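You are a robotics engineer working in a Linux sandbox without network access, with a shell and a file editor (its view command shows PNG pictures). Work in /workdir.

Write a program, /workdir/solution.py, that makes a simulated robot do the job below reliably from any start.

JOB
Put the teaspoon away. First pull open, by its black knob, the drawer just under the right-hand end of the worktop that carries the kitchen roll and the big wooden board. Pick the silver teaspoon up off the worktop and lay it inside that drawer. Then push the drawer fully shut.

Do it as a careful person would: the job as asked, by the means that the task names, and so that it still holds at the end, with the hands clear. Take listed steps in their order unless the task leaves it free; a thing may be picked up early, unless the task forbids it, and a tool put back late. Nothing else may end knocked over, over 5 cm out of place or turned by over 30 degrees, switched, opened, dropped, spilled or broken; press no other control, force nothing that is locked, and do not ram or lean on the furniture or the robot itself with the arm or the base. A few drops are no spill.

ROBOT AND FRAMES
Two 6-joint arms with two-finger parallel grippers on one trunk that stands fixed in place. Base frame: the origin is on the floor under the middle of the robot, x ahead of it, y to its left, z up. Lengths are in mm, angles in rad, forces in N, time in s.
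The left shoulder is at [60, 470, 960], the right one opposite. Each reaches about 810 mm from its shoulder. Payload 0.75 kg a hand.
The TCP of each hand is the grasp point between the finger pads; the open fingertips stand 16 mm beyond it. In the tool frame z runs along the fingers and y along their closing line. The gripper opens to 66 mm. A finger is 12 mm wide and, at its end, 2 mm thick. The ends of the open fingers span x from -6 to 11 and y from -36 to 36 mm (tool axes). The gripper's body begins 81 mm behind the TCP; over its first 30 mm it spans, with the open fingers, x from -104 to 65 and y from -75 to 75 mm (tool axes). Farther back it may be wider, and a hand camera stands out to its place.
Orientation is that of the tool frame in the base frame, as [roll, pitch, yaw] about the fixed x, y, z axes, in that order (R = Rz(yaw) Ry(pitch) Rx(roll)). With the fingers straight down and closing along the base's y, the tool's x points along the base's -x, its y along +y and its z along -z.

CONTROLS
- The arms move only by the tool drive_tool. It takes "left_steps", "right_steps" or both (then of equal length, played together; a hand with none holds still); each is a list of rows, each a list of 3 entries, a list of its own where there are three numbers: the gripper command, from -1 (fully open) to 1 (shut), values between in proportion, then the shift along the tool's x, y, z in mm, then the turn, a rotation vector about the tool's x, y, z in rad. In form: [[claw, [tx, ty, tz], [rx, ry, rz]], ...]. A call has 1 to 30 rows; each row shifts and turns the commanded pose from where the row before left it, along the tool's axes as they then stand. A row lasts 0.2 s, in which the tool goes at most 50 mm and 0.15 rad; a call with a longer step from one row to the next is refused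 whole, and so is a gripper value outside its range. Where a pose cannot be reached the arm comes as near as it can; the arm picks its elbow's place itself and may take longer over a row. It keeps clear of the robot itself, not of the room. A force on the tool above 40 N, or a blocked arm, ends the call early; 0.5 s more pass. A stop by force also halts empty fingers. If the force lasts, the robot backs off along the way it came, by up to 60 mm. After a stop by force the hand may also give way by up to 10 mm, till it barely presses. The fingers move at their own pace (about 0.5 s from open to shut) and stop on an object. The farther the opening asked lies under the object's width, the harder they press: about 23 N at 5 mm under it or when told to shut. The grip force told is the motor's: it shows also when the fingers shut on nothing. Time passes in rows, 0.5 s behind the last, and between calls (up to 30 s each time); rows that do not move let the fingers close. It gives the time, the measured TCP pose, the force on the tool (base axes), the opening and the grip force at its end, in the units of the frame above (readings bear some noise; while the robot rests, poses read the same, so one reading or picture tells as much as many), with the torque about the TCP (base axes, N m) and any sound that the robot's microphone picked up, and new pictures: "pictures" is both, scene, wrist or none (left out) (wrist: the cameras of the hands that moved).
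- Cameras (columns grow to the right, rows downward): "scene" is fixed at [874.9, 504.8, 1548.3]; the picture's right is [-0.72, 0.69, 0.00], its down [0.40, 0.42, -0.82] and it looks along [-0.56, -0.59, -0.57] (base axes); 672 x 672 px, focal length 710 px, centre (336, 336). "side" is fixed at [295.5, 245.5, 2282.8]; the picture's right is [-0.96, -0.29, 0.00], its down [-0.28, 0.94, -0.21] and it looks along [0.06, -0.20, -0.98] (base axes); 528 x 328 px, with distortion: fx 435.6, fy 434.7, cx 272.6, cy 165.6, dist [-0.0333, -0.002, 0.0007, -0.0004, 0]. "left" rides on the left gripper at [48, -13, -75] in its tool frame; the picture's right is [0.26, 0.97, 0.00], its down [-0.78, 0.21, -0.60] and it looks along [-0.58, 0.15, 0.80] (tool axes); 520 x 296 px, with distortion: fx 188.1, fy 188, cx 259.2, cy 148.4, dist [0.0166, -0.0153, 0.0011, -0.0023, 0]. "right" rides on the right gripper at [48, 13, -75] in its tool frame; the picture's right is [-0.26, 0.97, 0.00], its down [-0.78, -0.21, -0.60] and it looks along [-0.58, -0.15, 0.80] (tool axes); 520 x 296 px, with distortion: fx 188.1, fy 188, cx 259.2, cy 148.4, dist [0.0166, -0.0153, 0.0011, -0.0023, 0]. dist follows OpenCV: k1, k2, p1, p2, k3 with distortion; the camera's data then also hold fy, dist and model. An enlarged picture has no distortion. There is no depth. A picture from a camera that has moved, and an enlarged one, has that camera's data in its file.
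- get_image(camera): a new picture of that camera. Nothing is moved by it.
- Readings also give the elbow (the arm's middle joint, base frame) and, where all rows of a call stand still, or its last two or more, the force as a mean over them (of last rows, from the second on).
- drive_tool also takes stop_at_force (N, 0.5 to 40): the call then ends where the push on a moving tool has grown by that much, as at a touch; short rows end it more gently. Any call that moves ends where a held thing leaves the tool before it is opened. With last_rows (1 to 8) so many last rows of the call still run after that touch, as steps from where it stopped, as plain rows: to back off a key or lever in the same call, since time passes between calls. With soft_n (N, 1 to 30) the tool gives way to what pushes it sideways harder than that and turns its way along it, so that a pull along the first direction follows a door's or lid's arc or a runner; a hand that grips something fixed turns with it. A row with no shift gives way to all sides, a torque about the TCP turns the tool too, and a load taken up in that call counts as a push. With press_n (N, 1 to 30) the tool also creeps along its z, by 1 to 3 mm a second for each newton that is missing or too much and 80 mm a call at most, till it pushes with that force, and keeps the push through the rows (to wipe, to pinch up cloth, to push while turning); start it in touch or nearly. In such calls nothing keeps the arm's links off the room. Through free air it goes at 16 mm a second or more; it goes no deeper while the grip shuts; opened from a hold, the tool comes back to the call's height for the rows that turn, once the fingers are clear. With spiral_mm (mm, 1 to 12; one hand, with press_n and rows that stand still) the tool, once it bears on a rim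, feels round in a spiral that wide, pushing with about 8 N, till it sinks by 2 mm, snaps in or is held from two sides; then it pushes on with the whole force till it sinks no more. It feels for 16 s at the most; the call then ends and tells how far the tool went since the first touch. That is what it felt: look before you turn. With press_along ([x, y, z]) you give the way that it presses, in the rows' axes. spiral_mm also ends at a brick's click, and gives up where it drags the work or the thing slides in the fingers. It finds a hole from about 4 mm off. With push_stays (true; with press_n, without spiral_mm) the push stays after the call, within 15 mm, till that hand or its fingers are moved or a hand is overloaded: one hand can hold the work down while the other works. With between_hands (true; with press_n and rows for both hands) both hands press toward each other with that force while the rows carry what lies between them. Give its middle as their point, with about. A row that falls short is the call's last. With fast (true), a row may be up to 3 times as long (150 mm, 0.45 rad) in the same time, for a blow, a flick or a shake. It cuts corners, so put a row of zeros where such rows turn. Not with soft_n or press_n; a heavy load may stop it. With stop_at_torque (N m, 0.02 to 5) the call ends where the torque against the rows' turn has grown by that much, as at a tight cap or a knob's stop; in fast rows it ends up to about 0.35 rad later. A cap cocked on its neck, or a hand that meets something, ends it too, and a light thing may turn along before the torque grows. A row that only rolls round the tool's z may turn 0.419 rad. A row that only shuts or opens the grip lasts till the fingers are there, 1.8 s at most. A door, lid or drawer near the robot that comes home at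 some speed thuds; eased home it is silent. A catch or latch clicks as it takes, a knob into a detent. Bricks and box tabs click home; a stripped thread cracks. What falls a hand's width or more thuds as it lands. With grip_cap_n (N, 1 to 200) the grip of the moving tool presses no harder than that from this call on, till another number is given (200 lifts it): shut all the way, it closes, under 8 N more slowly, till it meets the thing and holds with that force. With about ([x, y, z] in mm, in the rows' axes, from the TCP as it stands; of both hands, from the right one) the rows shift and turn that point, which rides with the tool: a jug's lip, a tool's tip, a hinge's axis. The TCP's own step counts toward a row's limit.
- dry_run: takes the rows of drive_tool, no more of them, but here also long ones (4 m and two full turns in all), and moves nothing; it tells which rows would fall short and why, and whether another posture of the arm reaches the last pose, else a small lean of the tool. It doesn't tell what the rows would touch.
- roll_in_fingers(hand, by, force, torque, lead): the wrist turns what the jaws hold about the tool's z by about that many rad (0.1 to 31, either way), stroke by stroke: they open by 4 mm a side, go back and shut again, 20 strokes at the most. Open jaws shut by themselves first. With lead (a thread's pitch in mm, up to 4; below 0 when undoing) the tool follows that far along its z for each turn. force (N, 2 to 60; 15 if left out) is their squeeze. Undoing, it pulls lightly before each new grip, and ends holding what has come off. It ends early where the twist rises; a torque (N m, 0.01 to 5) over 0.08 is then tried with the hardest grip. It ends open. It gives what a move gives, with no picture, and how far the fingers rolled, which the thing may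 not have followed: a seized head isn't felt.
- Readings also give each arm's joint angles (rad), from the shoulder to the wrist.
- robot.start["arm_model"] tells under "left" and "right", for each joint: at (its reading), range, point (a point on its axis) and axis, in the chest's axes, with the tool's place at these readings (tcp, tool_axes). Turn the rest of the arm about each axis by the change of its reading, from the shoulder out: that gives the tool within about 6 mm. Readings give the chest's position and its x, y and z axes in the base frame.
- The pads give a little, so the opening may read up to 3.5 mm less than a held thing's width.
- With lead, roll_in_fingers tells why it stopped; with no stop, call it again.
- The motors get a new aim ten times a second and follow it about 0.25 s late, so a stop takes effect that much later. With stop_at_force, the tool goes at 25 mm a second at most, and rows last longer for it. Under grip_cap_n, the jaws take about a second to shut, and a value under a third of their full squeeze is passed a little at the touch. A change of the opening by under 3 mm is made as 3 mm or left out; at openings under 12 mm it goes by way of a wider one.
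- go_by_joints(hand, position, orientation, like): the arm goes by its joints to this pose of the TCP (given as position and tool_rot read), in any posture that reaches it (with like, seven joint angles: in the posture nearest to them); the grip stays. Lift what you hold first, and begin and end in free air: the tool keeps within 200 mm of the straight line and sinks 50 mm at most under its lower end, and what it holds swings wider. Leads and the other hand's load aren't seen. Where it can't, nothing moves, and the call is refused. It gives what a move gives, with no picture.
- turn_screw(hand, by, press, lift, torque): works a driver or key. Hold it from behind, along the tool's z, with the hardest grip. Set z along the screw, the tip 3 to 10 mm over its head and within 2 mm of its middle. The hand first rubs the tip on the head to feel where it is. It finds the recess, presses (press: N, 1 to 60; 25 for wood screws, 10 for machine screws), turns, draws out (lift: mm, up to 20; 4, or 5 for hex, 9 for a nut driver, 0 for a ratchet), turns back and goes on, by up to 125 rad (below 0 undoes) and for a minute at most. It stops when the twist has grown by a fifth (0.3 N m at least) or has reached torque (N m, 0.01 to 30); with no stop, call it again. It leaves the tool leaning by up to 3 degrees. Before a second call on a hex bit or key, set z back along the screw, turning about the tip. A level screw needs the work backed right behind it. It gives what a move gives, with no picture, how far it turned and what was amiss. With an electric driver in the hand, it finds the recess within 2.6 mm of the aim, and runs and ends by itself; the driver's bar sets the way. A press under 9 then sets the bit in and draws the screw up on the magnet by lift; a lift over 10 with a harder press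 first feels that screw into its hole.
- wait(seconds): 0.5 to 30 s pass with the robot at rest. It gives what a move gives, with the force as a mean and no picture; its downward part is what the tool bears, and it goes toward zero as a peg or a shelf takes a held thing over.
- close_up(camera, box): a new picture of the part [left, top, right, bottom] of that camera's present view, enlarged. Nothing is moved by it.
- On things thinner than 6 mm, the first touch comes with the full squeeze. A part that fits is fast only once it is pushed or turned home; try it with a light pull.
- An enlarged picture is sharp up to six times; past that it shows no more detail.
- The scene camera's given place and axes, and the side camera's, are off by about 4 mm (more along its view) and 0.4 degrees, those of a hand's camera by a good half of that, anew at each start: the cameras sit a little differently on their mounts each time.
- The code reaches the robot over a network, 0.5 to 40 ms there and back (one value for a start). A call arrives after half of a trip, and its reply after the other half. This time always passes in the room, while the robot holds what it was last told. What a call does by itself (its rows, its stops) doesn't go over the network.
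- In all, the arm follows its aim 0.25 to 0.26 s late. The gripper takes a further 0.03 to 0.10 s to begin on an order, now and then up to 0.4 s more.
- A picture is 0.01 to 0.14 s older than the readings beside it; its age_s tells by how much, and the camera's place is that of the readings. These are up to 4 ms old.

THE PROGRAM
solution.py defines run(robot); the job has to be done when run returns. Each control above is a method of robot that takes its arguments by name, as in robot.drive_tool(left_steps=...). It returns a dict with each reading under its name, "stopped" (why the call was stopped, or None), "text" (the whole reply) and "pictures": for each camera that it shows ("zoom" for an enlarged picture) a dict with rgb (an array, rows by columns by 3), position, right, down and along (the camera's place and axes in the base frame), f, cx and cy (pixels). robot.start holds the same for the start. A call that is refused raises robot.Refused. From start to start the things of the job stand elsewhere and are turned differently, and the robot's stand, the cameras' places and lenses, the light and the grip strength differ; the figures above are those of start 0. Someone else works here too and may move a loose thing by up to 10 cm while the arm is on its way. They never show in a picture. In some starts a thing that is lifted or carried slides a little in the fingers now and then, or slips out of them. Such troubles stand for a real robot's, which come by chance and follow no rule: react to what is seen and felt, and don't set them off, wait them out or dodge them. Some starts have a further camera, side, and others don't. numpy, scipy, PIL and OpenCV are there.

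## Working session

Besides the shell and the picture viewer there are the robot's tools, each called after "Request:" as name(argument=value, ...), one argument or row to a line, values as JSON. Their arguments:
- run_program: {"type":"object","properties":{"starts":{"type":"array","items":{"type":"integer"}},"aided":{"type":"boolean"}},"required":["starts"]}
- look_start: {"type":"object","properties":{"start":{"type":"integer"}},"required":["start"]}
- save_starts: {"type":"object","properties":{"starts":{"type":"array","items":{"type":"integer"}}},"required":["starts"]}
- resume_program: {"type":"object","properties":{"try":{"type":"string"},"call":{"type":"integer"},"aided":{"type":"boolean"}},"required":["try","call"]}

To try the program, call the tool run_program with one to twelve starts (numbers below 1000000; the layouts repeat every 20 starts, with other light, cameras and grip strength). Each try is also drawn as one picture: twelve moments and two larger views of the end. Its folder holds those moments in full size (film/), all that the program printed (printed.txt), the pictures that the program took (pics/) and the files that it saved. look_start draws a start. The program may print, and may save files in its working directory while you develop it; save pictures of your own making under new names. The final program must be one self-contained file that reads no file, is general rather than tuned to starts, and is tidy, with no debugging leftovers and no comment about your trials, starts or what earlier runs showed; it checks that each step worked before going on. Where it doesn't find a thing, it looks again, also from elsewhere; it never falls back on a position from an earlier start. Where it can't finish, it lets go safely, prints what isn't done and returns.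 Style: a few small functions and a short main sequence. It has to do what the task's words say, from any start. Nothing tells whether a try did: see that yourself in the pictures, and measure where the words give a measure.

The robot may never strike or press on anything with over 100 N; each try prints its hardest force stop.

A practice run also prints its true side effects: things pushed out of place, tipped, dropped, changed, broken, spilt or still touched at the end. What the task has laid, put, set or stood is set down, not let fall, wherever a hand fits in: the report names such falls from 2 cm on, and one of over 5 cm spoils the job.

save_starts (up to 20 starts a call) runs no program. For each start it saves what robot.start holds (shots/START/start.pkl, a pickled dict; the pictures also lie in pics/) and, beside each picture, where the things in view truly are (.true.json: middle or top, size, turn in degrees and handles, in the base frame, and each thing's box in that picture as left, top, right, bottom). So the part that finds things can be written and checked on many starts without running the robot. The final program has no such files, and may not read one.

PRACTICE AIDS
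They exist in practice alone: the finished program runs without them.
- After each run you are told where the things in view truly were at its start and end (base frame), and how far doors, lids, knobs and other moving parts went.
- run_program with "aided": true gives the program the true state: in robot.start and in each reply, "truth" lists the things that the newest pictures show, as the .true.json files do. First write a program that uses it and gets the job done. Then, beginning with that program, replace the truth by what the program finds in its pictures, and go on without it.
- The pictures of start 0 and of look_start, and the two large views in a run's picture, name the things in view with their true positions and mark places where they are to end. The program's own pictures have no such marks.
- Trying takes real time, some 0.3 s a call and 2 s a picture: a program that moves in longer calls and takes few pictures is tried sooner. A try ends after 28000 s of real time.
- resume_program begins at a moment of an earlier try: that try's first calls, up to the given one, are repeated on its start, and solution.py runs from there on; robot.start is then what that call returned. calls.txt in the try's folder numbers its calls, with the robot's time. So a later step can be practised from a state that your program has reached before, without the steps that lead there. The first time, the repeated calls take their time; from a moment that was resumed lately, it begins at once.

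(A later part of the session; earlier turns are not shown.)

```bash
cd /workdir/dev && cat plan.py
```

```text
import numpy as np
from see import *


# ---------------------------------------------------------------- planning poses

def shoulder(hand):
    return np.array([60, -470 * SIDE[hand], 960.0])


def outward(hand, p):
    """The level direction from the shoulder toward p."""
    return unit((p - shoulder(hand)) * (1, 1, 0))


def joints(hand, p, R):
    """Joint angles for tool poses, with the wrist's place from the shoulder and the forearm's direction."""
    y, z = R[..., 1], R[..., 2]
    wrist = p - HAND * z - shoulder(hand)
    span = np.linalg.norm(wrist, axis=-1)
    waist = np.arctan2(wrist[..., 1], wrist[..., 0])
    spread = np.arccos(np.clip((UPPER**2 + span**2 - FORE**2) / (2 * UPPER * span), -1, 1))
    upper = np.arccos(wrist[..., 2] / span) - spread
    elbow = np.arccos(np.clip((span**2 - UPPER**2 - FORE**2) / (2 * UPPER * FORE), -1, 1))
    forearm = np.sin(upper + elbow)[..., None] * heading(waist) + np.cos(upper + elbow)[..., None] * UP
    side = np.cross(UP, heading(waist))
    below = np.cross(side, forearm)
    twist = np.arctan2(dot(z, side), dot(z, below))
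    hinge = np.cos(twist)[..., None] * side - np.sin(twist)[..., None] * below
    bend = np.arccos(np.clip(dot(z, forearm), -1, 1))
    roll = np.arctan2(dot(y, np.cross(z, hinge)), dot(y, hinge))
    sign = SIDE[hand]
    return np.stack([sign * waist, upper - CRANK, elbow + CRANK, sign * twist, bend, sign * roll], -1), wrist, forearm


def box_points(low, high, counts):
    return np.stack(np.meshgrid(*map(np.linspace, low, high, counts)), -1).reshape(-1, 3)


GRIPPER = np.vstack([box_points((-22, -45, -50), (27, 45, -50), (2, 3, 1)),  # fingers
                     box_points((-25, -75, -100), (28, 75, -72), (2, 5, 2)),  # rail
                     box_points((-104, -23, -160), (-55, 23, -100), (2, 2, 2)),  # motor
                     box_points((64, -22, -88), (64, 22, -66), (1, 2, 2)),  # camera
                     box_points((-24, -24, -220), (24, 24, -130), (2, 2, 3))])  # wrist


def distance_to(boxes, points):
    """Least distance from a set of points to any of the boxes (negative inside one)."""
    least = np.inf
    for low, high in boxes:
        excess = np.maximum(low - points, points - high)
        least = np.minimum(least, (np.linalg.norm(excess.clip(0), axis=-1) + excess.max(-1).clip(None, 0)).min(-1))
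    return least


class Room:
    """The cabinet's frame: u to the right along its front, n out of it, the shut knob at u = n = 0."""

    def __init__(self, knob, n):
        self.n, self.u = n, np.cross(UP, n)
        self.origin, self.axes = knob * (1, 1, 0), np.c_[self.u, n, UP]
        self.opening, self.beaker, self.camera = 0.0, None, None

    def place(self, u, n, z):
        return self.origin + self.axes @ (u, n, z)

    def local(self, points):
        return (points - self.origin) @ self.axes

    def on_stone(self, points):
        u, n, _ = np.moveaxis(self.local(points), -1, 0)
        return (u > -125) & (u < END - 20) & (n > -340) & (n < EDGE)

    def in_gap(self, points, inmost=EDGE):
        """Whether points lie in or over the open part of the drawer."""
        u, n, _ = np.moveaxis(self.local(points), -1, 0)
        return (abs(u) < 230) & (n > inmost) & (n < self.opening - 32)

    def gap_middle(self):
        return self.place(0, (EDGE + self.opening - 32) / 2, FLOOR)

    def boxes(self, opening):
        boxes = [((-1500, -600, SLAB), (END, EDGE, TOP)),  # worktop
                 ((-1500, -600, 0), (260, -15, SLAB)),  # cabinet
                 ((-1500, -600, TOP), (-140, -60, 952)),  # board
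                 ((-140, -600, TOP), (260, -370, 1260)),  # things along the wall
                 ((-245, opening - 32, 710), (245, opening - 10, 860)),  # drawer's front, floor and sides
                 ((-245, 0, 710), (245, opening - 10, FLOOR)),
                 ((-245, 0, 710), (-232, opening, 855)),
                 ((232, 0, 710), (245, opening, 855))]
        if self.beaker is not None:
            boxes.append(((*(self.beaker - 32), TOP), (*(self.beaker + 32), 995)))
        return boxes

    def slack(self, hand, p, R, opening):
        """How far poses are from a collision and from the arm's limits, in mm or the like."""
        q, wrist, forearm = joints(hand, p, R)
        least = np.minimum(400 * np.minimum(q - LOW, HIGH - q).min(-1), 1.5 * (604 - np.linalg.norm(wrist, axis=-1)))
        gripper = p[..., None, :] + GRIPPER @ np.swapaxes(R, -1, -2)
        bone = (shoulder(hand) + wrist)[..., None, :] - forearm[..., None, :] * np.linspace(30, FORE, 7)[:, None]
        for points, radius in ((gripper, 0), (bone, 25)):
            gap = np.minimum(distance_to(self.boxes(opening), self.local(points)), distance_to([STAND], points))
            least = np.minimum(least, gap - radius)
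        return least


def choices(*ranges):
    """Every combination of the given values, one column array for each range."""
    return [axis.reshape(-1, 1) for axis in np.meshgrid(*ranges)]


def folded(hand, waist):
    """The pose with the arm drawn in and the fingers down."""
    ahead = heading(waist * SIDE[hand])
    return shoulder(hand) + 200 * ahead + 150 * UP, frame(np.cross(UP, ahead), -UP)


def plan_parking(room, hand, eye):
    """Where the folded arm least hides the knob's track and the worktop from a camera: (clearance, waist angle)."""
    track = box_points((-30, 0, KNOB_Z), (130, 285, KNOB_Z), (2, 6, 1))
    stone = box_points((-60, -250, TOP), (200, 0, TOP), (3, 3, 1))
    sights, plans = unit(room.origin + np.vstack([track, stone]) @ room.axes.T - eye), []
    for waist in (-0.8, -1.3, -1.8, -0.3):
        p, R = folded(hand, waist)
        _, wrist, forearm = joints(hand, p, R)
        bones = shoulder(hand) + np.linspace([0 * wrist, wrist], wrist - FORE * forearm, 5).reshape(-1, 3)
        points = np.vstack([p + GRIPPER @ R.T, bones])
        gaps = np.linalg.norm(np.cross(points[:, None] - eye, sights), axis=-1).min(0)
        plans.append((gaps.clip(0, 110).mean(), waist))
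    return best_of(plans)


def raised(hand, p, R):
    """The pose with the whole arm tipped up about the shoulder until the tool is clear."""
    reach = p - shoulder(hand)
    angle = np.arcsin((CLEAR - shoulder(hand)[2]) / np.linalg.norm(reach)) - np.arcsin(unit(reach)[2])
    turn = turned(max(angle, 0) * unit(np.cross(reach - HAND * R[:, 2], UP)))
    return shoulder(hand) + turn @ reach, turn @ R


def lookout(hand, aim):
    """A pose above the worktop from which the hand camera overlooks the place aim."""
    ahead = outward(hand, aim)
    reach = min(450, (aim - shoulder(hand)) @ ahead - 200)
    return shoulder(hand) + reach * ahead + 250 * UP, frame(np.cross(UP, ahead), unit(0.48 * ahead - UP))


def around_knob(room, knob, R):
    """Where the tool is when the fingertips touch the drawer's front on either side of the knob."""
    return knob + FRONT * room.n - R @ FINGERTIP


def on_front(room, spot, opening, R):
    """Where the tool is when the fingertips touch the drawer's front so far to the right of the knob."""
    return around_knob(room, room.place(spot, opening, KNOB_Z), R)


def way_in(hand, p, R):
    """A place in front of a pose at the drawer, and one high above that."""
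    before = p + R @ (10, 0, -85)
    return before, before + 360 * UP - 40 * outward(hand, before)


def widest_opening(room):
    """How far the drawer can come out before its front nears the robot's own stand."""
    corner = min(room.place(side, -10, 0)[0] for side in (-245, 245))
    return min(285, (corner - STAND[1][0] - 8) / -room.n[0])


def plan_stroke(room, goal, spots, hands):
    """How to move the drawer farthest toward goal: (hand, spot on its front, tool axes, opening reached), or None."""
    yaw, pitch = choices(np.radians(range(-51, 52, 3)), np.radians(range(3, 40, 3)))
    z = np.cos(pitch) * (np.sin(yaw) * room.u - np.cos(yaw) * room.n) - np.sin(pitch) * UP
    R = frame(unit(np.cross(room.n, z)), z)
    plans = [(-np.inf, None)]
    for hand, spot in itertools.product(hands, spots):
        bend = joints(hand, on_front(room, spot, room.opening, R), R)[0][:, 4]
        awkward = 50 * np.hypot(yaw + 0.6 * SIDE[hand], pitch - 0.26)[:, 0] + 600 * (0.4 - bend).clip(0)
        slack = np.inf
        for opening in np.linspace(room.opening, goal, 10):
            p = on_front(room, spot, opening, R)
            before, above = way_in(hand, p, R)
            way = np.min([room.slack(hand, before + part * (above - before), R, opening) for part in (0, 0.4, 1)], 0)
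            slack = np.minimum(slack, room.slack(hand, p, R, opening))
            if opening == room.opening:
                slack = np.minimum(slack, way)
            elif opening == goal or min(abs(opening - goal), abs(opening - room.opening)) > 50:
                least = np.minimum(slack, way)
                merit = abs(opening - room.opening) + 12 * least.clip(None, 20) - awkward
                at = merit.argmax()
                if least[at] > 1:
                    if merit[at] > best_of(plans)[0]: NOTE['stroke'] = '%s %d %.0f->%.0f slack %.0f %s' % (hand, spot, room.opening, opening, least[at], np.degrees([yaw[at, 0], pitch[at, 0]]).round())  #D
                    plans.append((merit[at], (hand, spot, R[at], opening)))
    return best_of(plans)[1]


def on_handle(middle, yaw, along, R, back=0):
    """Where the tool is when it takes the handle at this place, or so far back from there."""
    handle = middle + along * heading(yaw) + UP * np.interp(along, [-50, -10, 10], [2.5, 10, 13])
    return handle - R @ (SPOON_IN_HAND + (0, 0, back))


def way_down(middle):
    """How far back from the spoon the tool begins its straight way to it."""
    return 130 + TOP - middle[2]


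def whole_view(R):
    """The step aside from which the fingers do not hide the spoon from the hand camera."""
    return 25 * unit(R[..., 0] * (1, 1, 0))


def plan_rest(room, hand, direction, way_round):
    """A pose in the open drawer with the held spoon level and the gripper in the middle of the gap: (merit, pose)."""
    across, turn, flip = choices(range(-60, 141, 20), way_round + np.radians(range(-15, 16, 5)), [-1, 1])
    level = np.cos(turn) * room.u + np.sin(turn) * room.n
    R = frame(flip * np.cross(UP, level), level) @ frame(np.array([0, 1.0, 0]), direction).T
    p = room.gap_middle() + 10 * UP + across * room.u - R @ SPOON_IN_HAND
    p += dot(R @ (SPOON_IN_HAND - RAIL), room.n)[:, None] * room.n
    slack = np.min([room.slack(hand, p + rise * UP, R, room.opening) for rise in (0, 50, 100, 150, 220)], 0)
    merit = slack.clip(None, 30) - (np.abs(across - 80) / 20 + 5 * np.abs(np.sin(turn)))[:, 0]
    at = np.where(R[:, 2, 2] < 0, merit, -np.inf).argmax()
    NOTE['rest'] = 'u %.0f turn %.0f slack %.0f' % (across[at, 0], np.degrees(turn[at, 0]), slack[at])  #D
    return merit[at], (p[at], R[at])


def plan_laying(room, hand, start, direction):
    """The lowest clear way from where the spoon was lifted to its rest in the drawer: (slack, poses to pass)."""
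    plans = []
    for way_round in (0, np.pi):
        rest_merit, end = plan_rest(room, hand, direction, way_round)
        rest_merit -= 2 * np.linalg.norm(turn_between(start[1], end[1]))
        turning = [start] + between(start, end, 2)
        for lift, inward, back, stage in itertools.product((0, 25, 65, 115), (0, 40, 80), (12, 100, 200), (0, 1, 2)):
            lifted = start[0] + lift * UP - inward * outward(hand, start[0]) - back * start[1][:, 2]
            over = np.r_[end[0][:2], lifted[2]]
            way = [(lifted, start[1]), (over, turning[stage][1]), (over, end[1])]
            p, R = map(np.array, zip(*[pose for a, b in zip([start] + way, way) for pose in between(a, b, 10)]))
            slack = room.slack(hand, p, R, room.opening).min()
            merit = rest_merit + min(slack, 22) - (lift + back) / 20 - inward / 40 + stage / 2
            plans.append((merit, (min(slack, room.slack(hand, *end, room.opening)), way + [end])))
            if best_of(plans) is plans[-1]: NOTE['lay'] = NOTE['rest'] + ' | h %.0f+%.0f in %.0f turned %d slack %.0f rot %.1f' % (lift, back, inward, stage, slack, Rotation.from_matrix(start[1].T @ end[1]).magnitude())  #D
    return best_of(plans)[1]


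def lifted_from(p, R):
    return p + 20 * UP - 12 * R[:, 2], R


def plan_grasp(room, middle, yaw, failed):
    """How to take the spoon: (hand, tool axes, place along the spoon, the spoon's direction in the tool), or None.

    The hand must get into the drawer with it, too. Tool axes like those that have failed are avoided.
    """
    along, lean, aside, skew = choices([-25.0, -12, 0, 10], np.radians(range(0, 49, 3)),
                                       np.radians(range(-45, 46, 15)), np.radians(range(-20, 21, 10)))
    plans = [(-np.inf, None)]
    for hand, flip in itertools.product(SIDE, (-1, 1)):
        x, y, _ = outward(hand, middle)
        z = np.sin(lean) * heading(np.arctan2(y, x) + aside[:, 0]) - np.cos(lean) * UP
        direction = heading(yaw + skew[:, 0])
        R = frame(flip * unit(np.cross(z, direction)), z)
        p = on_handle(middle, yaw, along, R)
        way = [p - back * z for back in np.arange(0, way_down(middle), 43)] + [p - 45 * z + whole_view(R)]
        slack = np.min([room.slack(hand, place, R, room.opening) for place in way], 0)
        awkward = (lean + 1.5 * np.abs(R[:, 2, 1:2]) + 0.7 * np.abs(skew) + np.abs(along + 5) / 100)[:, 0]
        awkward += (np.abs(joints(hand, p, R)[0][:, 5]) - 1.8).clip(0) + 3 * (0.55 + R[:, 2] @ SIGHT).clip(0)
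        awkward += sum(0.8 * (1 - np.linalg.norm(R - axes, axis=(1, 2))).clip(0) for axes in failed)
        merit = slack.clip(None, 12) + 0.7 * slack.clip(None, 28) - 15 * awkward
        at = np.where(slack > 2, merit, -np.inf).argmax()
        if slack[at] > 2:
            onward, _ = plan_laying(room, hand, lifted_from(p[at], R[at]), direction[at] @ R[at])
            NOTE.setdefault('all', []).append((hand, flip, round(merit[at]), round(slack[at]), round(onward)))  #D
            if onward > -5:
                if merit[at] + min(onward, 12) > best_of(plans)[0]: NOTE['grasp'] = '%s along %.0f slack %.0f,%.0f lean,aside,skew,tilt,pitch %s' % (hand, along[at, 0], slack[at], onward, np.degrees([lean[at, 0], aside[at, 0], skew[at, 0], np.arcsin(R[at, 2, 1]), np.arcsin(z[at] @ direction[at])]).round())  #D
                plans.append((merit[at] + min(onward, 12), (hand, R[at], along[at, 0], direction[at] @ R[at])))
    return best_of(plans)[1]
```

```bash
cd /workdir/dev && mkdir -p v7 && cp see.py plan.py act.py dbg.py v7/ && cp ../solution.py v7/solution_final.py && cat dbg.py && cat ../runs/089_start382/trace.txt | cut -c1-220 | tail -120
```

```text
import pickle
LOG = []
TRACE = []
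np.set_printoptions(precision=2, suppress=True, linewidth=200)
def keep(cam, pic):
    LOG.append(dict(cam=cam, pic=pic, at=len(TRACE)))
def say(*a):
    line = ' '.join(str(x) for x in a)
    TRACE.append('## ' + line)
def trace(arm):
    r = arm.reply; h = arm.hand; room = NOTE.get('room')
    tr = ' '.join('%s' % (t['now'] if 'drawer' in t['name'] else (room.local(np.array(t['centre'])).round() if room else '', t['yaw'], t['tilt'])) if 'drawer' in t['name'] else 'spoon %s %s %s' % (room.local(np.array(t['centre'])).round() if room else '', t['yaw'], t['tilt']) for t in r.get('truth') or [] if t['name'] in ('cutlery drawer', 'teaspoon'))
    F = np.array(r[h + '_contact_force'])
    TRACE.append('%5.1f %s %s F%s w%.1f g%.0f q%s %s %s | %s' % (r['time_s'], h[0], (room.local(arm.p) if room else arm.p).round(), (F @ room.axes if room else F).round(), arm.width, r[h + '_grasp_force'], np.array(r[h + '_joint angles'])[[0, 1, 3, 4, 5, 6]], r.get('heard', ''), ('STOP ' + r['stopped'][:110]) if r.get('stopped') else '', tr))
def finish():
    open('trace.txt', 'w').write('\n'.join(TRACE) + '\n')
    pickle.dump(LOG, open('log.pkl', 'wb'))
CAMS = None
FIXED = None
FLIP = False
BEFORE = None
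 91.8 r [ 180.  155. 1126.] F[11.  6. -7.] w29.9 g0 q[ 0.25 -0.16  1.54  0.    1.58 -0.09]   | 290.0 spoon [160. 147. 743.] 2.0 5
 93.0 r [ 153.  140. 1058.] F[11.  7. -7.] w66.0 g0 q[ 0.26  0.04  1.52 -0.    1.57 -0.1 ]   | 290.0 spoon [160. 147. 743.] 2.0 5
 97.5 r [172. 148. 836.] F[-2. -1.  6.] w66.0 g0 q[ 0.25  0.24  2.07  0.    0.82 -0.1 ]   | 290.0 spoon [160. 147. 743.] 2.0 5
## hand spoon 0.88 [2. 2. 0.] 4.0 tool [-11.3   5.1 100.4]
 99.0 r [173. 150. 800.] F[-3. -1.  9.] w66.0 g0 q[ 0.26  0.33  2.1  -0.01  0.72 -0.09]   | 290.0 spoon [160. 147. 743.] 2.0 5
## hand spoon 0.89 [2.  0.5 0. ] -2.0 tool [-15.6   3.7  64.5]
100.4 r [156. 142. 774.] F[9. 5. 6.] w32.0 g0 q[ 0.26  0.44  2.01 -0.    0.7  -0.09]   | 290.0 spoon [160. 147. 743.] 2.0 5
101.2 r [149. 139. 776.] F[7. 4. 6.] w32.0 g0 q[ 0.26  0.45  2.    0.    0.7  -0.09]   | 290.0 spoon [160. 147. 743.] 2.0 5
103.7 r [149. 139. 764.] F[8. 3. 7.] w32.0 g0 q[ 0.26  0.48  1.99  0.    0.67 -0.09]   | 290.0 spoon [160. 147. 743.] 2.0 5
105.5 r [148. 139. 756.] F[6. 2. 6.] w32.0 g0 q[ 0.26  0.5   1.99  0.    0.65 -0.09]   | 290.0 spoon [160. 147. 743.] 2.0 5
107.2 r [147. 139. 752.] F[ 9.  5. 13.] w32.0 g0 q[ 0.26  0.51  1.99  0.    0.64 -0.09]   | 290.0 spoon [160. 147. 743.] 2.0 5
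108.9 r [147. 139. 752.] F[ 8.  2. 12.] w31.6 g0 q[ 0.26  0.51  1.99  0.    0.64 -0.09]   | 289.9 spoon [160. 147. 743.] 2.0 5
## down [ 2.6 -0.3  3.1]
109.9 r [142. 141. 752.] F[-1.  6.  6.] w0.0 g31 q[ 0.27  0.51  1.99  0.02  0.62 -0.07]   | 288.4 spoon [153. 145. 749.] 8.0 88
110.6 r [142. 141. 752.] F[-1.  5.  6.] w0.0 g31 q[ 0.27  0.51  1.99  0.02  0.62 -0.07]   | 288.3 spoon [153. 145. 749.] 8.0 88
112.4 r [141. 141. 752.] F[-1.  0. -1.] w29.9 g0 q[ 0.27  0.51  1.99  0.02  0.62 -0.07]   | 288.3 spoon [156. 139. 743.] 1.0 13
117.1 r [ 154.  137. 1040.] F[-2. -0. -8.] w29.9 g0 q[ 0.26  0.08  1.54 -0.01  1.57 -0.12]   | 288.3 spoon [156. 139. 743.] 1.0 13
117.8 r [ 154.  137. 1040.] F[-2. -1. -7.] w29.9 g0 q[ 0.26  0.08  1.54 -0.01  1.57 -0.12]   | 288.3 spoon [156. 139. 743.] 1.0 13
119.2 r [ 154.  138. 1082.] F[-1. -0. -8.] w29.9 g0 q[ 0.26  0.08  1.4  -0.01  1.71 -0.12]   | 288.3 spoon [156. 139. 743.] 1.0 13
120.3 r [ 171.  148. 1132.] F[-11.  -7.   8.] w29.9 g0 q[ 0.26 -0.06  1.4  -0.01  1.71 -0.12]   | 288.3 spoon [156. 139. 743.] 1.0 13
122.2 r [ 477.  124. 1106.] F[ -1. -11.   6.] w29.9 g0 q[-0.79 -0.49  1.88 -0.    1.77 -0.  ]   | 288.3 spoon [156. 139. 743.] 1.0 13
## drawer spoon 0.61 [154. 146.] 4.0
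## drawer spoon 0.62 [158. 138.] 0.0
## grasp right along 10 slack 11,16 lean,aside,skew,tilt,pitch [  0. -45.  10.  -0.   0.] view -0.87
134.7 r [ 177.  145. 1126.] F[11.  6. -8.] w29.9 g0 q[ 0.23 -0.13  1.5   0.    1.59  0.06]   | 288.3 spoon [156. 139. 743.] 1.0 13
135.8 r [ 150.  131. 1060.] F[12.  6. -7.] w66.0 g0 q[0.24 0.07 1.49 0.   1.58 0.06]   | 288.3 spoon [156. 139. 743.] 1.0 13
140.3 r [167. 142. 834.] F[ 0. -1.  7.] w66.0 g0 q[0.24 0.26 2.04 0.   0.83 0.07]   | 288.3 spoon [156. 139. 743.] 1.0 13
## hand spoon 0.87 [0.5 3.5 0. ] 4.0 tool [-10.2   4.6  98.3]
141.7 r [166. 146. 802.] F[-2. -2.  8.] w66.0 g0 q[0.25 0.33 2.07 0.   0.73 0.07]   | 288.3 spoon [156. 139. 743.] 1.0 13
## hand spoon 0.85 [ 0.5 -1.   0. ] 0.0 tool [-12.1  -0.2  66.3]
143.0 r [155. 136. 772.] F[10.  7.  5.] w32.0 g0 q[0.24 0.46 1.99 0.   0.72 0.07]   | 288.3 spoon [156. 139. 743.] 1.0 13
144.0 r [149. 131. 774.] F[10.  4.  2.] w32.0 g0 q[ 0.24  0.46  1.97 -0.    0.72  0.08]   | 288.3 spoon [156. 139. 743.] 1.0 13
146.3 r [148. 131. 765.] F[7. 5. 6.] w32.0 g0 q[ 0.24  0.49  1.97 -0.    0.69  0.08]   | 288.3 spoon [156. 139. 743.] 1.0 13
148.0 r [148. 131. 757.] F[7. 4. 7.] w32.0 g0 q[ 0.24  0.51  1.97 -0.    0.67  0.08]   | 288.3 spoon [156. 139. 743.] 1.0 13
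149.8 r [147. 130. 752.] F[11.  5. 14.] w31.6 g0 q[ 0.24  0.52  1.97 -0.    0.66  0.08]   | 288.3 spoon [156. 139. 743.] 1.0 13
151.5 r [147. 130. 752.] F[ 8.  5. 12.] w31.6 g0 q[ 0.24  0.52  1.97 -0.    0.66  0.07]   | 288.3 spoon [156. 139. 743.] 1.0 13
## down [2.4 0.8 3.1]
152.4 r [144. 133. 752.] F[ 0.  4. 11.] w0.0 g30 q[ 0.25  0.52  1.96 -0.    0.65  0.08]   | 286.7 spoon [156. 139. 750.] 2.0 87
153.2 r [144. 132. 752.] F[-0.  4. 11.] w0.0 g30 q[ 0.25  0.52  1.96 -0.    0.65  0.08]   | 286.7 spoon [156. 139. 750.] 2.0 88
154.9 r [145. 131. 752.] F[-3. -3. -0.] w29.9 g0 q[ 0.25  0.52  1.97 -0.    0.65  0.08]   | 287.8 spoon [161. 133. 743.] -5.0 13
159.7 r [ 150.  129. 1040.] F[-3. -2. -9.] w29.9 g0 q[ 0.24  0.1   1.52 -0.    1.56  0.07]   | 287.8 spoon [161. 133. 743.] -5.0 13
160.4 r [ 150.  129. 1040.] F[-1. -1. -8.] w29.9 g0 q[ 0.24  0.1   1.52 -0.    1.56  0.07]   | 287.8 spoon [161. 133. 743.] -5.0 13
161.8 r [ 151.  129. 1083.] F[ 1.  0. -8.] w29.9 g0 q[ 0.24  0.1   1.38 -0.    1.7   0.06]   | 287.8 spoon [161. 133. 743.] -5.0 13
162.9 r [ 167.  139. 1129.] F[-5. -3. -3.] w29.9 g0 q[ 0.24 -0.03  1.37  0.    1.7   0.06]   | 287.8 spoon [161. 133. 743.] -5.0 13
164.8 r [ 478.  124. 1106.] F[ -1. -11.   5.] w29.9 g0 q[-0.79 -0.49  1.88 -0.    1.76  0.  ]   | 287.8 spoon [161. 133. 743.] -5.0 13
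## drawer spoon 0.64 [163. 142.] 356.0
## drawer spoon 0.63 [164. 133.] 352.0
## grasp right along 0 slack 2,11 lean,aside,skew,tilt,pitch [ 15. -45. -20.  -2.  15.] view -0.71
176.7 r [ 349.  171. 1106.] F[-1. -3. -1.] w29.9 g0 q[-0.11 -0.5   1.89  0.    1.77 -0.  ]   | 287.8 spoon [161. 133. 743.] -5.0 13
178.2 r [ 216.  226. 1123.] F[-8. -2.  8.] w29.9 g0 q[ 0.58 -0.5   1.89 -0.24  1.38  1.02]   | 287.8 spoon [161. 133. 743.] -5.0 13
179.6 r [ 185.  221. 1050.] F[11.  3. -7.] w66.0 g0 q[ 0.58 -0.26  1.9  -0.24  1.37  1.03]   | 287.8 spoon [161. 133. 743.] -5.0 13
183.9 r [170. 184. 834.] F[-2.  1. 12.] w66.0 g0 q[ 0.47  0.14  2.26 -0.38  0.61  1.18]   | 287.8 spoon [161. 133. 743.] -5.0 13
## hand spoon 0.78 [ 5.  -5.5  0. ] 0.0 tool [-20.7 -10.3 107.2]
185.4 r [157. 174. 815.] F[-6. 11. 36.] w63.6 g0 q[ 0.45  0.21  2.26 -0.47  0.49  1.23]   | 287.8 spoon [161. 133. 743.] -5.0 13
## hand spoon 0.65 [ 2. -1.  0.] 0.0 tool [-10.3 -22.3  85.4]
186.9 r [164. 139. 768.] F[-14.  12.  19.] w28.6 g0 q[ 0.35  0.39  2.18 -0.48  0.45  1.22]   | 278.3 spoon [161. 123. 743.] -5.0 13
187.9 r [164. 138. 766.] F[-19.  12.   2.] w27.9 g0 q[ 0.34  0.4   2.17 -0.45  0.46  1.16]   | 275.6 spoon [161. 121. 743.] -5.0 13
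189.6 r [164. 137. 766.] F[-19.  10.  11.] w28.2 g0 q[ 0.34  0.4   2.17 -0.45  0.46  1.16]   | 274.7 spoon [161. 120. 743.] -5.0 13
## down [-0.3  1.  18.7]
190.5 r [175. 131. 762.] F[-10.   6.  14.] w0.0 g22 q[ 0.32  0.41  2.17 -0.46  0.47  1.13]   | 273.3 spoon [161. 119. 743.] -5.0 13
191.3 r [175. 131. 762.] F[-9.  6. 14.] w0.0 g22 q[ 0.32  0.41  2.17 -0.46  0.47  1.13]   | 273.3 spoon [161. 119. 743.] -5.0 13
193.0 r [165. 134. 764.] F[-14.   1.  -8.] w27.2 g0 q[ 0.34  0.41  2.17 -0.46  0.46  1.15]   | 273.3 spoon [161. 119. 743.] -5.0 13
194.1 r [164. 137. 770.] F[5. 4. 6.] w26.5 g0 q[ 0.34  0.39  2.17 -0.44  0.48  1.14]  STOP stopped in row 3 (right hand): the force on the tool passed its limit at 41 N (the readings are from after the | 275.3 spoon [161
195.8 r [163. 136. 770.] F[-3.  0. -1.] w29.2 g0 q[ 0.34  0.4   2.17 -0.45  0.47  1.15]   | 275.3 spoon [161. 120. 743.] -5.0 13
200.8 r [165. 135. 965.] F[-3. -2. -9.] w29.9 g0 q[ 0.34  0.    1.91 -0.22  1.13  0.83]   | 275.3 spoon [161. 120. 743.] -5.0 13
202.7 r [ 206.  154. 1132.] F[-3. -0. -7.] w29.9 g0 q[ 0.34 -0.48  1.92 -0.22  1.13  0.83]   | 275.3 spoon [161. 120. 743.] -5.0 13
204.7 r [ 478.  126. 1103.] F[-1. -4. -6.] w29.9 g0 q[-0.8  -0.49  1.9   0.    1.76  0.  ]   | 275.3 spoon [161. 120. 743.] -5.0 13
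## drawer spoon 0.65 [164. 130.] 356.0
## drawer spoon 0.52 [-57. 258.] 220.0
## grasp right along -12 slack 5,6 lean,aside,skew,tilt,pitch [ 12. -45. -10.   4.  11.] view -0.95
217.3 r [ 357.  166. 1105.] F[-1. -3. -3.] w29.9 g0 q[-0.15 -0.5   1.89  0.    1.77 -0.  ]   | 275.3 spoon [161. 120. 743.] -5.0 13
219.7 r [ 222.  213. 1125.] F[ 9.  2. -7.] w29.9 g0 q[ 0.48 -0.49  1.87 -0.18  1.41 -2.39]   | 275.3 spoon [161. 120. 743.] -5.0 13
221.1 r [ 186.  203. 1051.] F[11.  2. -5.] w66.0 g0 q[ 0.5  -0.22  1.86 -0.19  1.4  -2.39]   | 275.3 spoon [161. 120. 743.] -5.0 13
225.6 r [157. 133. 827.] F[2. 2. 6.] w66.0 g0 q[ 0.32  0.26  2.1  -0.26  0.66 -2.39]   | 275.3 spoon [161. 120. 743.] -5.0 13
## hand spoon 0.78 [ 6.5 -7.   0. ] 2.0 tool [-11.8   6.7  91.5]
227.0 r [154. 120. 803.] F[-3.  6. 15.] w64.9 g0 q[ 0.29  0.33  2.1  -0.29  0.56 -2.39]   | 275.3 spoon [161. 120. 743.] -5.0 13
## hand spoon 0.71 [ 2. -1.  0.] 0.0 tool [-18.9   4.9  64.7]
228.5 r [160. 121. 786.] F[-2.  0.  1.] w30.9 g0 q[ 0.29  0.36  2.14 -0.33  0.49 -2.35]  STOP stopped in row 3 (right hand): the force on the tool passed its limit at 42 N (the readings are from after the | 275.4 spoon [
232.5 r [160. 121. 786.] F[ 1.  1. 12.] w32.0 g0 q[ 0.29  0.36  2.14 -0.33  0.49 -2.35]   | 275.3 spoon [161. 120. 743.] -5.0 13
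233.2 r [160. 121. 786.] F[ 1.  1. 11.] w32.0 g0 q[ 0.29  0.36  2.14 -0.33  0.49 -2.35]   | 275.3 spoon [161. 120. 743.] -5.0 13
237.5 r [ 186.  201. 1037.] F[-3. -2. -8.] w32.0 g0 q[ 0.48 -0.2   1.88 -0.19  1.38 -2.39]   | 275.3 spoon [161. 120. 743.] -5.0 13
238.3 r [ 186.  201. 1038.] F[-3. -2. -8.] w32.0 g0 q[ 0.49 -0.2   1.88 -0.19  1.38 -2.39]   | 275.3 spoon [161. 120. 743.] -5.0 13
239.6 r [ 185.  202. 1078.] F[ 0. -1. -7.] w32.0 g0 q[ 0.49 -0.2   1.75 -0.18  1.51 -2.4 ]   | 275.3 spoon [161. 120. 743.] -5.0 13
240.7 r [ 210.  209. 1130.] F[-4. -1. -8.] w32.0 g0 q[ 0.49 -0.37  1.75 -0.18  1.52 -2.41]   | 275.3 spoon [161. 120. 743.] -5.0 13
243.2 r [ 355.  163. 1106.] F[-7. -9.  6.] w32.0 g0 q[-0.15 -0.49  1.88 -0.    1.77 -0.01]   | 275.3 spoon [161. 120. 743.] -5.0 13
244.7 r [ 477.  125. 1106.] F[ -1. -10.   4.] w32.0 g0 q[-0.79 -0.49  1.88 -0.    1.77  0.  ]   | 275.3 spoon [161. 120. 743.] -5.0 13
## drawer spoon 0.67 [164. 130.] 356.0
## drawer spoon 0.52 [-55. 258.] 220.0
## grasp right along 0 slack 2,12 lean,aside,skew,tilt,pitch [  3.   0. -20.   2.   2.] view -0.85
257.6 r [ 204.  156. 1125.] F[ 9.  6. -7.] w32.0 g0 q[ 0.22 -0.27  1.66  0.    1.5   0.64]   | 275.3 spoon [161. 120. 743.] -5.0 13
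259.0 r [ 176.  139. 1060.] F[10.  7. -6.] w66.0 g0 q[ 0.22 -0.06  1.64  0.    1.5   0.64]   | 275.3 spoon [161. 120. 743.] -5.0 13
263.5 r [170. 152. 836.] F[-4. -2. 13.] w65.6 g0 q[ 0.26  0.21  2.12 -0.    0.74  0.68]   | 275.3 spoon [161. 120. 743.] -5.0 13
## hand spoon 0.82 [ 6.5 -5.5  0. ] 2.0 tool [-24.3  -8.5 101.2]
265.0 r [159. 146. 816.] F[-8.  6. 33.] w63.6 g0 q[0.26 0.27 2.12 0.   0.64 0.67]   | 275.3 spoon [161. 120. 743.] -5.0 13
## hand spoon 0.80 [3.5 0.5 0. ] -2.0 tool [-16.5 -16.9  80.8]
266.5 r [164. 130. 763.] F[-11.  11.  14.] w29.2 g0 q[0.22 0.45 2.05 0.   0.61 0.65]   | 275.3 spoon [161. 120. 743.] -5.0 13
267.7 r [165. 127. 761.] F[-13.  12.  -5.] w29.2 g0 q[0.21 0.46 2.04 0.01 0.62 0.64]   | 271.4 spoon [161. 117. 743.] -5.0 13
269.4 r [164. 123. 762.] F[-13.  10.  10.] w29.6 g0 q[0.2  0.47 2.04 0.01 0.62 0.63]   | 268.6 spoon [161. 115. 743.] -5.0 13
## down [-4.1  2.2 14.1]
270.3 r [171. 117. 760.] F[-7.  3. 13.] w1.7 g31 q[ 0.18  0.47  2.04 -0.    0.62  0.6 ]   | 267.8 spoon [163. 110. 747.] -14.0 91
271.1 r [171. 117. 760.] F[-8.  3. 14.] w1.7 g32 q[ 0.18  0.47  2.04 -0.    0.62  0.6 ]   | 267.8 spoon [163. 110. 747.] -14.0 91
272.2 r [178. 118. 774.] F[-16.  -6. -15.] w1.7 g31 q[0.17 0.42 2.05 0.   0.66 0.59]   | 267.8 spoon [171. 110. 761.] -14.0 92
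273.3 r [174. 116. 792.] F[-10.  -8.  -9.] w1.7 g30 q[0.17 0.37 2.06 0.   0.67 0.59]   | 267.8 spoon [168. 108. 779.] -14.0 92
## lay u 80 turn 180 slack 55 | h 0+12 in 0 turned 2 slack 4 rot 1.2
274.8 r [175. 117. 803.] F[ -9.  -7. -10.] w1.7 g31 q[0.17 0.34 2.06 0.   0.7  0.59]   | 267.8 spoon [168. 109. 790.] -14.0 92
277.9 r [ 81. 135. 817.] F[13.  6.  2.] w1.7 g31 q[ 0.33  0.47  1.76  0.01  0.85 -0.46]   | 267.8 spoon [ 69. 139. 805.] 55.0 89
278.8 r [ 80. 139. 804.] F[12.  5.  2.] w1.7 g31 q[ 0.33  0.51  1.75  0.02  0.85 -0.47]   | 267.8 spoon [ 70. 142. 792.] 55.0 90
279.6 r [ 80. 140. 804.] F[11.  7.  4.] w1.7 g31 q[ 0.33  0.51  1.75  0.03  0.85 -0.48]   | 267.8 spoon [ 69. 143. 791.] 55.0 91
280.3 r [ 80. 138. 804.] F[9. 5. 4.] w1.7 g30 q[ 0.33  0.51  1.74  0.03  0.85 -0.48]   | 267.8 spoon [ 70. 141. 791.] 54.0 91
281.2 r [ 78. 136. 780.] F[2. 0. 5.] w1.7 g31 q[ 0.33  0.56  1.74  0.03  0.79 -0.48]   | 267.8 spoon [ 67. 139. 767.] 55.0 91
282.0 r [ 79. 137. 776.] F[-2. -1.  6.] w1.7 g31 q[ 0.33  0.57  1.75  0.03  0.78 -0.48]   | 267.8 spoon [ 69. 139. 764.] 55.0 90
284.9 r [ 81. 137. 759.] F[ 9.  4. 12.] w1.7 g31 q[ 0.33  0.61  1.76  0.03  0.74 -0.48]   | 267.8 spoon [ 70. 141. 746.] 55.0 91
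286.6 r [ 81. 137. 759.] F[4. 1. 9.] w1.7 g31 q[ 0.33  0.61  1.76  0.03  0.74 -0.48]   | 267.8 spoon [ 70. 141. 746.] 55.0 91
## touch [ 0.7 -0.6  7.1]
288.4 r [ 81. 137. 759.] F[ 4.  2. -1.] w29.9 g0 q[ 0.33  0.61  1.75  0.03  0.74 -0.48]   | 267.8 spoon [ 71. 151. 743.] 64.0 10
293.5 r [ 81. 139. 958.] F[-0. -1. -8.] w29.9 g0 q[ 0.33  0.3   1.51  0.01  1.34 -0.46]   | 267.8 spoon [ 72. 151. 743.] 64.0 13
295.7 r [ 115.  154. 1133.] F[-1. -2. -7.] w29.9 g0 q[ 0.33 -0.11  1.51  0.01  1.34 -0.46]   | 267.8 spoon [ 72. 151. 743.] 64.0 13
297.7 r [ 477.  124. 1106.] F[ -1. -11.   6.] w29.9 g0 q[-0.79 -0.48  1.88  0.    1.77 -0.  ]   | 267.8 spoon [ 72. 151. 743.] 64.0 13
## drawer spoon 0.81 [ 72. 162.] 64.0
## drawer spoon 0.45 [-56. 255.] 220.0
```

```bash
cd /workdir/dev && cat see.py
```

```text
"""Put the teaspoon away: open the drawer by its knob, lay the spoon inside and push the drawer shut.

Lengths are in mm and angles in rad. A pose is a pair (p, R): the TCP's place and the tool's axes as columns.
"""
import itertools

import cv2
import numpy as np
from scipy.spatial.transform import Rotation

UP = np.array([0, 0, 1.0])
NO_MATCH = (0, None, None)

# The furniture. Where it stands is found in the pictures.
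TOP, SLAB, KNOB_Z, FLOOR = 910.0, 870.0, 785.0, 736.0  # heights: worktop, its underside, knob, drawer's floor
END, EDGE = 289.0, 8.0  # from the shut knob to the worktop's right-hand end, and out to its front edge
FRONT = -10.5  # from the knob's middle out to where the fingertips meet the drawer's front
FREE = 20.0  # opening beyond which the drawer no longer draws itself shut
PAST_SHUT = -12.0  # the soft arm needs room to aim this far beyond the shut drawer
KNOB = np.array([(-24, 7.5), (-21, 4.5), (-8, 4.5), (-3, 14), (2, 15), (8, 11), (10, 3)])  # (along its axis, radius)
PLATE = np.array([(12, 14), (28, 7), (42, 5), (54, 10), (64, 3), (71, 7), (79.5, 0)])  # (sideways, half height)

# The robot.
SIDE = {"left": -1, "right": 1}
UPPER, FORE, HAND, CRANK = 305.9, 300.0, 200.0, 0.1974  # link lengths and the upper arm's crank angle
LOW = np.array([-3.05, -1.81, 0.2, -3.05, 0.15, -2.85])
HIGH = np.array([3.05, 1.22, 3.1, 3.05, 2.19, 2.85])
STAND = ((-240, -600, 0), (170, 600, 833))
FINGERTIP, SPOON_IN_HAND, RAIL = np.array([(5, 0, 16.0), (0, 0, 6), (0, 0, -86)])  # places in the tool
SIGHT = np.array([-0.5, 0, 0.87])  # the way the hand camera looks at what is about to be taken, in the tool
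CLEAR = 1130.0  # height at which a hand travels over everything within its reach
NOTE = {}  #D


# ---------------------------------------------------------------- geometry

def unit(v):
    return v / np.linalg.norm(v, axis=-1, keepdims=True)


def dot(a, b):
    return (a * b).sum(-1)


def heading(angle):
    return np.stack([np.cos(angle), np.sin(angle), 0 * angle], -1)


def frame(y, z):
    return np.stack([np.cross(y, z), y, z], -1)


def turned(rotvec):
    return Rotation.from_rotvec(rotvec).as_matrix()


def turn_between(R, end_R):
    """The rotation vector, in R's own axes, that leads from R to end_R."""
    return Rotation.from_matrix(R.T @ end_R).as_rotvec()


def between(start, end, count):
    """Evenly spaced poses on the straight way from start to end, the end included."""
    (p, R), (end_p, end_R) = start, end
    turn = turn_between(R, end_R)
    return [(p + part * (end_p - p), R @ turned(part * turn)) for part in np.arange(1, count + 1) / count]


def lattice(origin, a, b, along_a, along_b):
    return origin + along_a[None, :, None] * a + along_b[:, None, None] * b


def best_of(matches):
    return max(matches, key=lambda match: match[0])


# ---------------------------------------------------------------- finding things in pictures

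def project(pic, points):
    """Pixel coordinates of base-frame points (NaN behind the camera)."""
    d = np.asarray(points, float) - pic["position"]
    depth = d @ pic["along"]
    depth = np.where(depth > 1, depth, np.nan)
    x, y = d @ pic["right"] / depth, d @ pic["down"] / depth
    if pic.get("dist") is not None:
        k1, k2, p1, p2, k3 = pic["dist"]
        r2 = np.minimum(x * x + y * y, 3)
        gain = 1 + r2 * (k1 + r2 * (k2 + r2 * k3))
        x, y = x * gain + 2 * p1 * x * y + p2 * (r2 + 2 * x * x), y * gain + 2 * p2 * x * y + p1 * (r2 + 2 * y * y)
    return np.stack([pic["cx"] + pic["f"] * x, pic["cy"] + pic.get("fy", pic["f"]) * y], -1)


def sample(pic, points, image=None):
    """Values of a picture at a 2-D array of base-frame points, and which of them are in view."""
    image = np.float32(pic["rgb"] if image is None else image)
    px = np.nan_to_num(project(pic, points), nan=-9).clip(-9, 9999).astype(np.float32) - 0.5
    seen = (px > 0).all(-1) & (px < np.array(image.shape[1::-1]) - 1).all(-1)
    return cv2.remap(image, px[..., 0], px[..., 1], cv2.INTER_LINEAR, borderMode=cv2.BORDER_REPLICATE), seen


def at_height(pic, points, z):
    """Where the camera's rays through these points meet the level z."""
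    ray = points - pic["position"]
    return pic["position"] + ray * (z - pic["position"][2]) / ray[..., 2:]


def blur(image, sigma):
    return cv2.GaussianBlur(image.astype(np.float32), (0, 0), sigma)


def disc(size):
    return cv2.getStructuringElement(cv2.MORPH_ELLIPSE, (size, size))


def warmth(rgb):
    return (rgb[..., 0] - rgb[..., 2]) / (rgb[..., 0] + rgb[..., 2] + 20)


def speckle(rgb):
    """How strongly a picture varies in every direction at once: high on the stone, low on plain things and edges."""
    gy, gx = np.gradient(blur(np.log(rgb.mean(-1) + 15), 1))
    xx, yy, xy = blur(gx * gx, 2), blur(gy * gy, 2), blur(gx * gy, 2)
    weak, strong = (np.sqrt(np.abs(xx + yy + sign * np.hypot(xx - yy, 2 * xy))) for sign in (-1, 1))
    return weak - 0.15 * strong


def crispness(rgb):
    """The finest detail of an enlarged picture; the stone has none, polished metal has much."""
    light = np.log(np.float32(rgb) + 25)
    fine = blur(np.linalg.norm(blur(light, 0.9) - blur(light, 1.7), axis=-1), 1.5)
    return (np.log(fine / np.median(fine) + 1e-3) / np.log(5)).clip(0, 1)


def changes(before, now):
    """Where a picture differs from an earlier one by more than a small shift explains, with a margin around."""
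    old, new = blur(before["rgb"], 1), blur(now["rgb"], 1)
    excess = np.abs(new - new.clip(cv2.erode(old, disc(9)), cv2.dilate(old, disc(9)))).max(-1)
    return cv2.dilate(np.uint8(blur(excess, 1.5) > 25), disc(31))


def front_edge(points, facing):
    """The longest straight run of rim points that faces the robot: (its point nearest the origin, normal), or None."""
    on_edge = np.zeros(len(points), bool)
    for angle in np.radians(np.arange(90, 270, 0.5)):
        offset = np.where(np.cos(facing - angle) > 0.9, points @ heading(angle), np.nan)
        votes, bins = np.histogram(offset, np.arange(-900, -150, 2.0))
        near = np.abs(offset - bins[np.convolve(votes, np.ones(3), "same").argmax()] - 1) < 4
        on_edge = max(on_edge, near, key=np.sum)
    if on_edge.sum() < 35:
        return None
    dx, dy, x, y = cv2.fitLine(points[on_edge, :2].astype(np.float32), cv2.DIST_HUBER, 1, 0.01, 0.001).ravel()
    n = np.array([dy, -dx, 0.0]) * np.sign(dx * y - dy * x)
    return n * (np.array([x, y, 0]) @ n), n


def right_end(pic, top, front, n):
    """The front corner of the worktop's right-hand end, from the points of its top."""
    u = np.cross(UP, n)
    depth = ((front - top) @ n) // 9
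    rough = np.percentile([(top[depth == row] @ u).max() for row in range(2, 30) if (depth == row).any()], 70)
    across = rough + np.arange(-55, 55, 1.0)
    level = TOP - 3 if pic["position"] @ u < rough else SLAB
    rgb, seen = sample(pic, lattice(front + UP * level, u, n, across, np.arange(-330, -10, 2.0)))
    change = np.linalg.norm(np.gradient(cv2.GaussianBlur(np.log(rgb + 15), (0, 0), 0.8, sigmaY=4), axis=1), axis=-1)
    return front + u * across[(np.sqrt(change.clip(0, 0.15)) * seen).sum(0).argmax()]


def find_worktop(pic):
    """From the speckled stone over the wooden cabinet: (place to expect the shut knob, outward direction), or None."""
    grid = lattice(UP * TOP, heading(0), heading(np.pi / 2), np.arange(200, 1200, 3.0), np.arange(-1000, 800, 3.0))
    rgb, seen = sample(pic, grid)
    stone = blur(((speckle(rgb) - 0.003) / 0.005).clip(0, 1) * (warmth(rgb) < 0.22) * seen, 2) > 0.5
    stone = cv2.morphologyEx(np.uint8(stone), cv2.MORPH_OPEN, disc(15))
    count, labels, stats, _ = cv2.connectedComponentsWithStats(stone)
    if count < 2 or stats[1:, -1].max() < 2500:
        return None
    stone = labels == 1 + stats[1:, -1].argmax()
    wood = np.uint8(blur(warmth(rgb), 0.7) > 0.3)
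    rim = (wood > cv2.erode(wood, disc(3))) & (cv2.dilate(np.uint8(stone), disc(13)) > 0) & seen
    edge = front_edge(at_height(pic, grid[rim], SLAB), np.arctan2(*np.gradient(blur(wood, 2)))[rim])
    if not edge:
        return None
    front, n = edge
    return right_end(pic, grid[stone], front, n) - END * np.cross(UP, n) - EDGE * n + KNOB_Z * UP, n


def knob_shapes(n, with_plate):
    """Convex pieces of the knob, and of its back plate, as points around the knob's middle."""
    u = np.cross(UP, n)
    turn = np.linspace(0, 2 * np.pi, 24)[:, None]
    rings = [out * n + radius * (np.cos(turn) * u + np.sin(turn) * UP) for out, radius in KNOB]
    outline = np.vstack([PLATE[::-1] * (-1, 1), PLATE])
    bars = [np.array([x * u + sign * half * UP + KNOB[0, 0] * n for sign in (-1, 1)]) for x, half in outline]
    rows = [rings, bars] if with_plate else [rings[1:]]
    return [np.vstack(pair) for row in rows for pair in zip(row, row[1:])]


def find_knob(pic, guess, n, reach, depths=(0,), rolls=(0,)):
    """The best match for the black knob within reach of the line of sight to guess: (score, place)."""
    step, half = 0.6, 130
    eye = pic["position"]
    sight, distance = unit(guess - eye), np.linalg.norm(guess - eye)
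    a = unit(np.cross(sight, UP))
    b = np.cross(sight, a)
    span = step * np.arange(-half - reach // step, half + reach // step + 1)
    grid = lattice(guess, a, b, span, span)
    rgb, seen = sample(pic, grid)
    if not seen.any():
        return 0, guess
    red = (rgb[..., 0] - rgb[..., 2]).clip(0)
    dark = np.where(seen, 1 / (1 + (red / (0.3 * np.percentile(red[seen], 75) + 1)) ** 2), 0.5).astype(np.float32)
    pieces, matches = knob_shapes(n, len(depths) > 1), []
    for depth, roll in itertools.product(depths, rolls):
        shape, axes = np.zeros((2 * half + 1,) * 2, np.uint8), turned(roll * sight) @ np.c_[a, b]
        for piece in pieces:
            rays = piece + (distance + depth) * sight
            flat = rays @ axes * distance / (rays @ sight)[:, None] / step + half
            cv2.fillConvexPoly(shape, cv2.convexHull(np.int32(flat * 16)), 1, shift=4)
        kernel = blur(shape, 1) - blur(shape, 6)
        score = cv2.matchTemplate(dark, 2 * kernel / np.abs(kernel).sum(), cv2.TM_CCORR)
        row, col = np.unravel_index(score.argmax(), score.shape)
        matches.append((score.max(), eye + (distance + depth) * unit(grid[row + half, col + half] - eye)))
    return best_of(matches)


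def spoon_parts():
    """Points of the handle and of the bowl in the spoon's own frame, each with the bare strip around it."""
    x = np.arange(-68, 20, 2.0)
    z = np.interp(x, [-70, -62, -50, -10, 10, 24], [2.5, 1.5, 2.5, 10, 13, 13])
    half = np.interp(x, [-70, -30, 20], [4.3, 3.5, 1.5])
    turn = np.linspace(-2.6, 2.6, 40)
    handle = [np.c_[x, y, z] for y in (-half, 0 * half, half, -half - 6, half + 6)]
    end = np.array([[-80, y, 2] for y in np.linspace(-4, 4, 12)])
    bowl = [np.c_[46.5 + a * np.cos(turn), b * np.sin(turn), 10 + 0 * turn]
            for a, b in ((23, 14), (20, 11), (13, 7), (31, 22))]
    return [(np.vstack(handle[:3]), np.vstack(handle[3:] + [end])), (np.vstack(bowl[:3]), bowl[3])]


def mean_under(image, offsets):
    """For every pixel, the mean of the image at these offsets from it."""
    kernel = np.zeros((141, 141), np.float32)
    cols, rows = (offsets + 70).round().astype(int).clip(0, 140).T
    np.add.at(kernel, (rows, cols), 1 / len(offsets))
    return cv2.filter2D(image.astype(np.float32), -1, kernel, borderType=cv2.BORDER_CONSTANT)


def find_spoon(pic, middle, reach, yaws=np.radians(range(0, 360, 4)), allowed=lambda points: True):
    """The best match for the spoon lying level with middle and within reach of it: (score, middle, yaw)."""
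    step = 1.5
    span = np.arange(-reach - 100, reach + 100, step)
    grid = lattice(middle, heading(0), heading(np.pi / 2), span, span)
    rgb, seen = sample(pic, grid)
    inside = (np.linalg.norm(grid - middle, axis=-1) < reach) & seen & allowed(grid)
    if not inside.any():
        return NO_MATCH
    crisp = sample(pic, grid, crispness(pic["rgb"]))[0] * seen
    tint = blur(np.log(rgb + 15), 1.5)
    tint -= np.median(tint[inside], 0)
    unlike_ground = np.abs(tint.mean(-1)) / 0.6 + np.abs(tint[..., 0] - tint[..., 2]) / 0.35 - 0.6
    busy = np.maximum(crisp, unlike_ground.clip(0, 1) * seen)
    matches = []
    for yaw in yaws:
        axes, score = np.array([heading(yaw), heading(yaw + np.pi / 2), UP]), inside
        for part in spoon_parts():
            metal, ground = (at_height(pic, middle + points @ axes, middle[2]) - middle for points in part)
            contrast = mean_under(crisp, metal[:, :2] / step) - mean_under(busy, ground[:, :2] / step)
            score = score * np.sqrt(contrast.clip(0))
        at = np.unravel_index(score.argmax(), score.shape)
        matches.append((score[at], grid[at], yaw))
    return best_of(matches)


def find_beaker(pic, room):
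    """Where the orange beaker stands on the worktop (room coordinates), or None."""
    grid = lattice(room.place(0, 0, TOP), room.u, room.n, np.arange(-100, END, 3.0), np.arange(-400, 0, 3.0))
    rgb, seen = sample(pic, grid)
    inside = grid[cv2.erode(np.uint8((warmth(rgb) > 0.3) & seen), disc(13), borderValue=0) > 0]
    if not len(inside):
        return None
    distance = np.linalg.norm(inside - pic["position"], axis=-1)
    return room.local(inside[distance < distance.min() + 10].mean(0))[:2]
```

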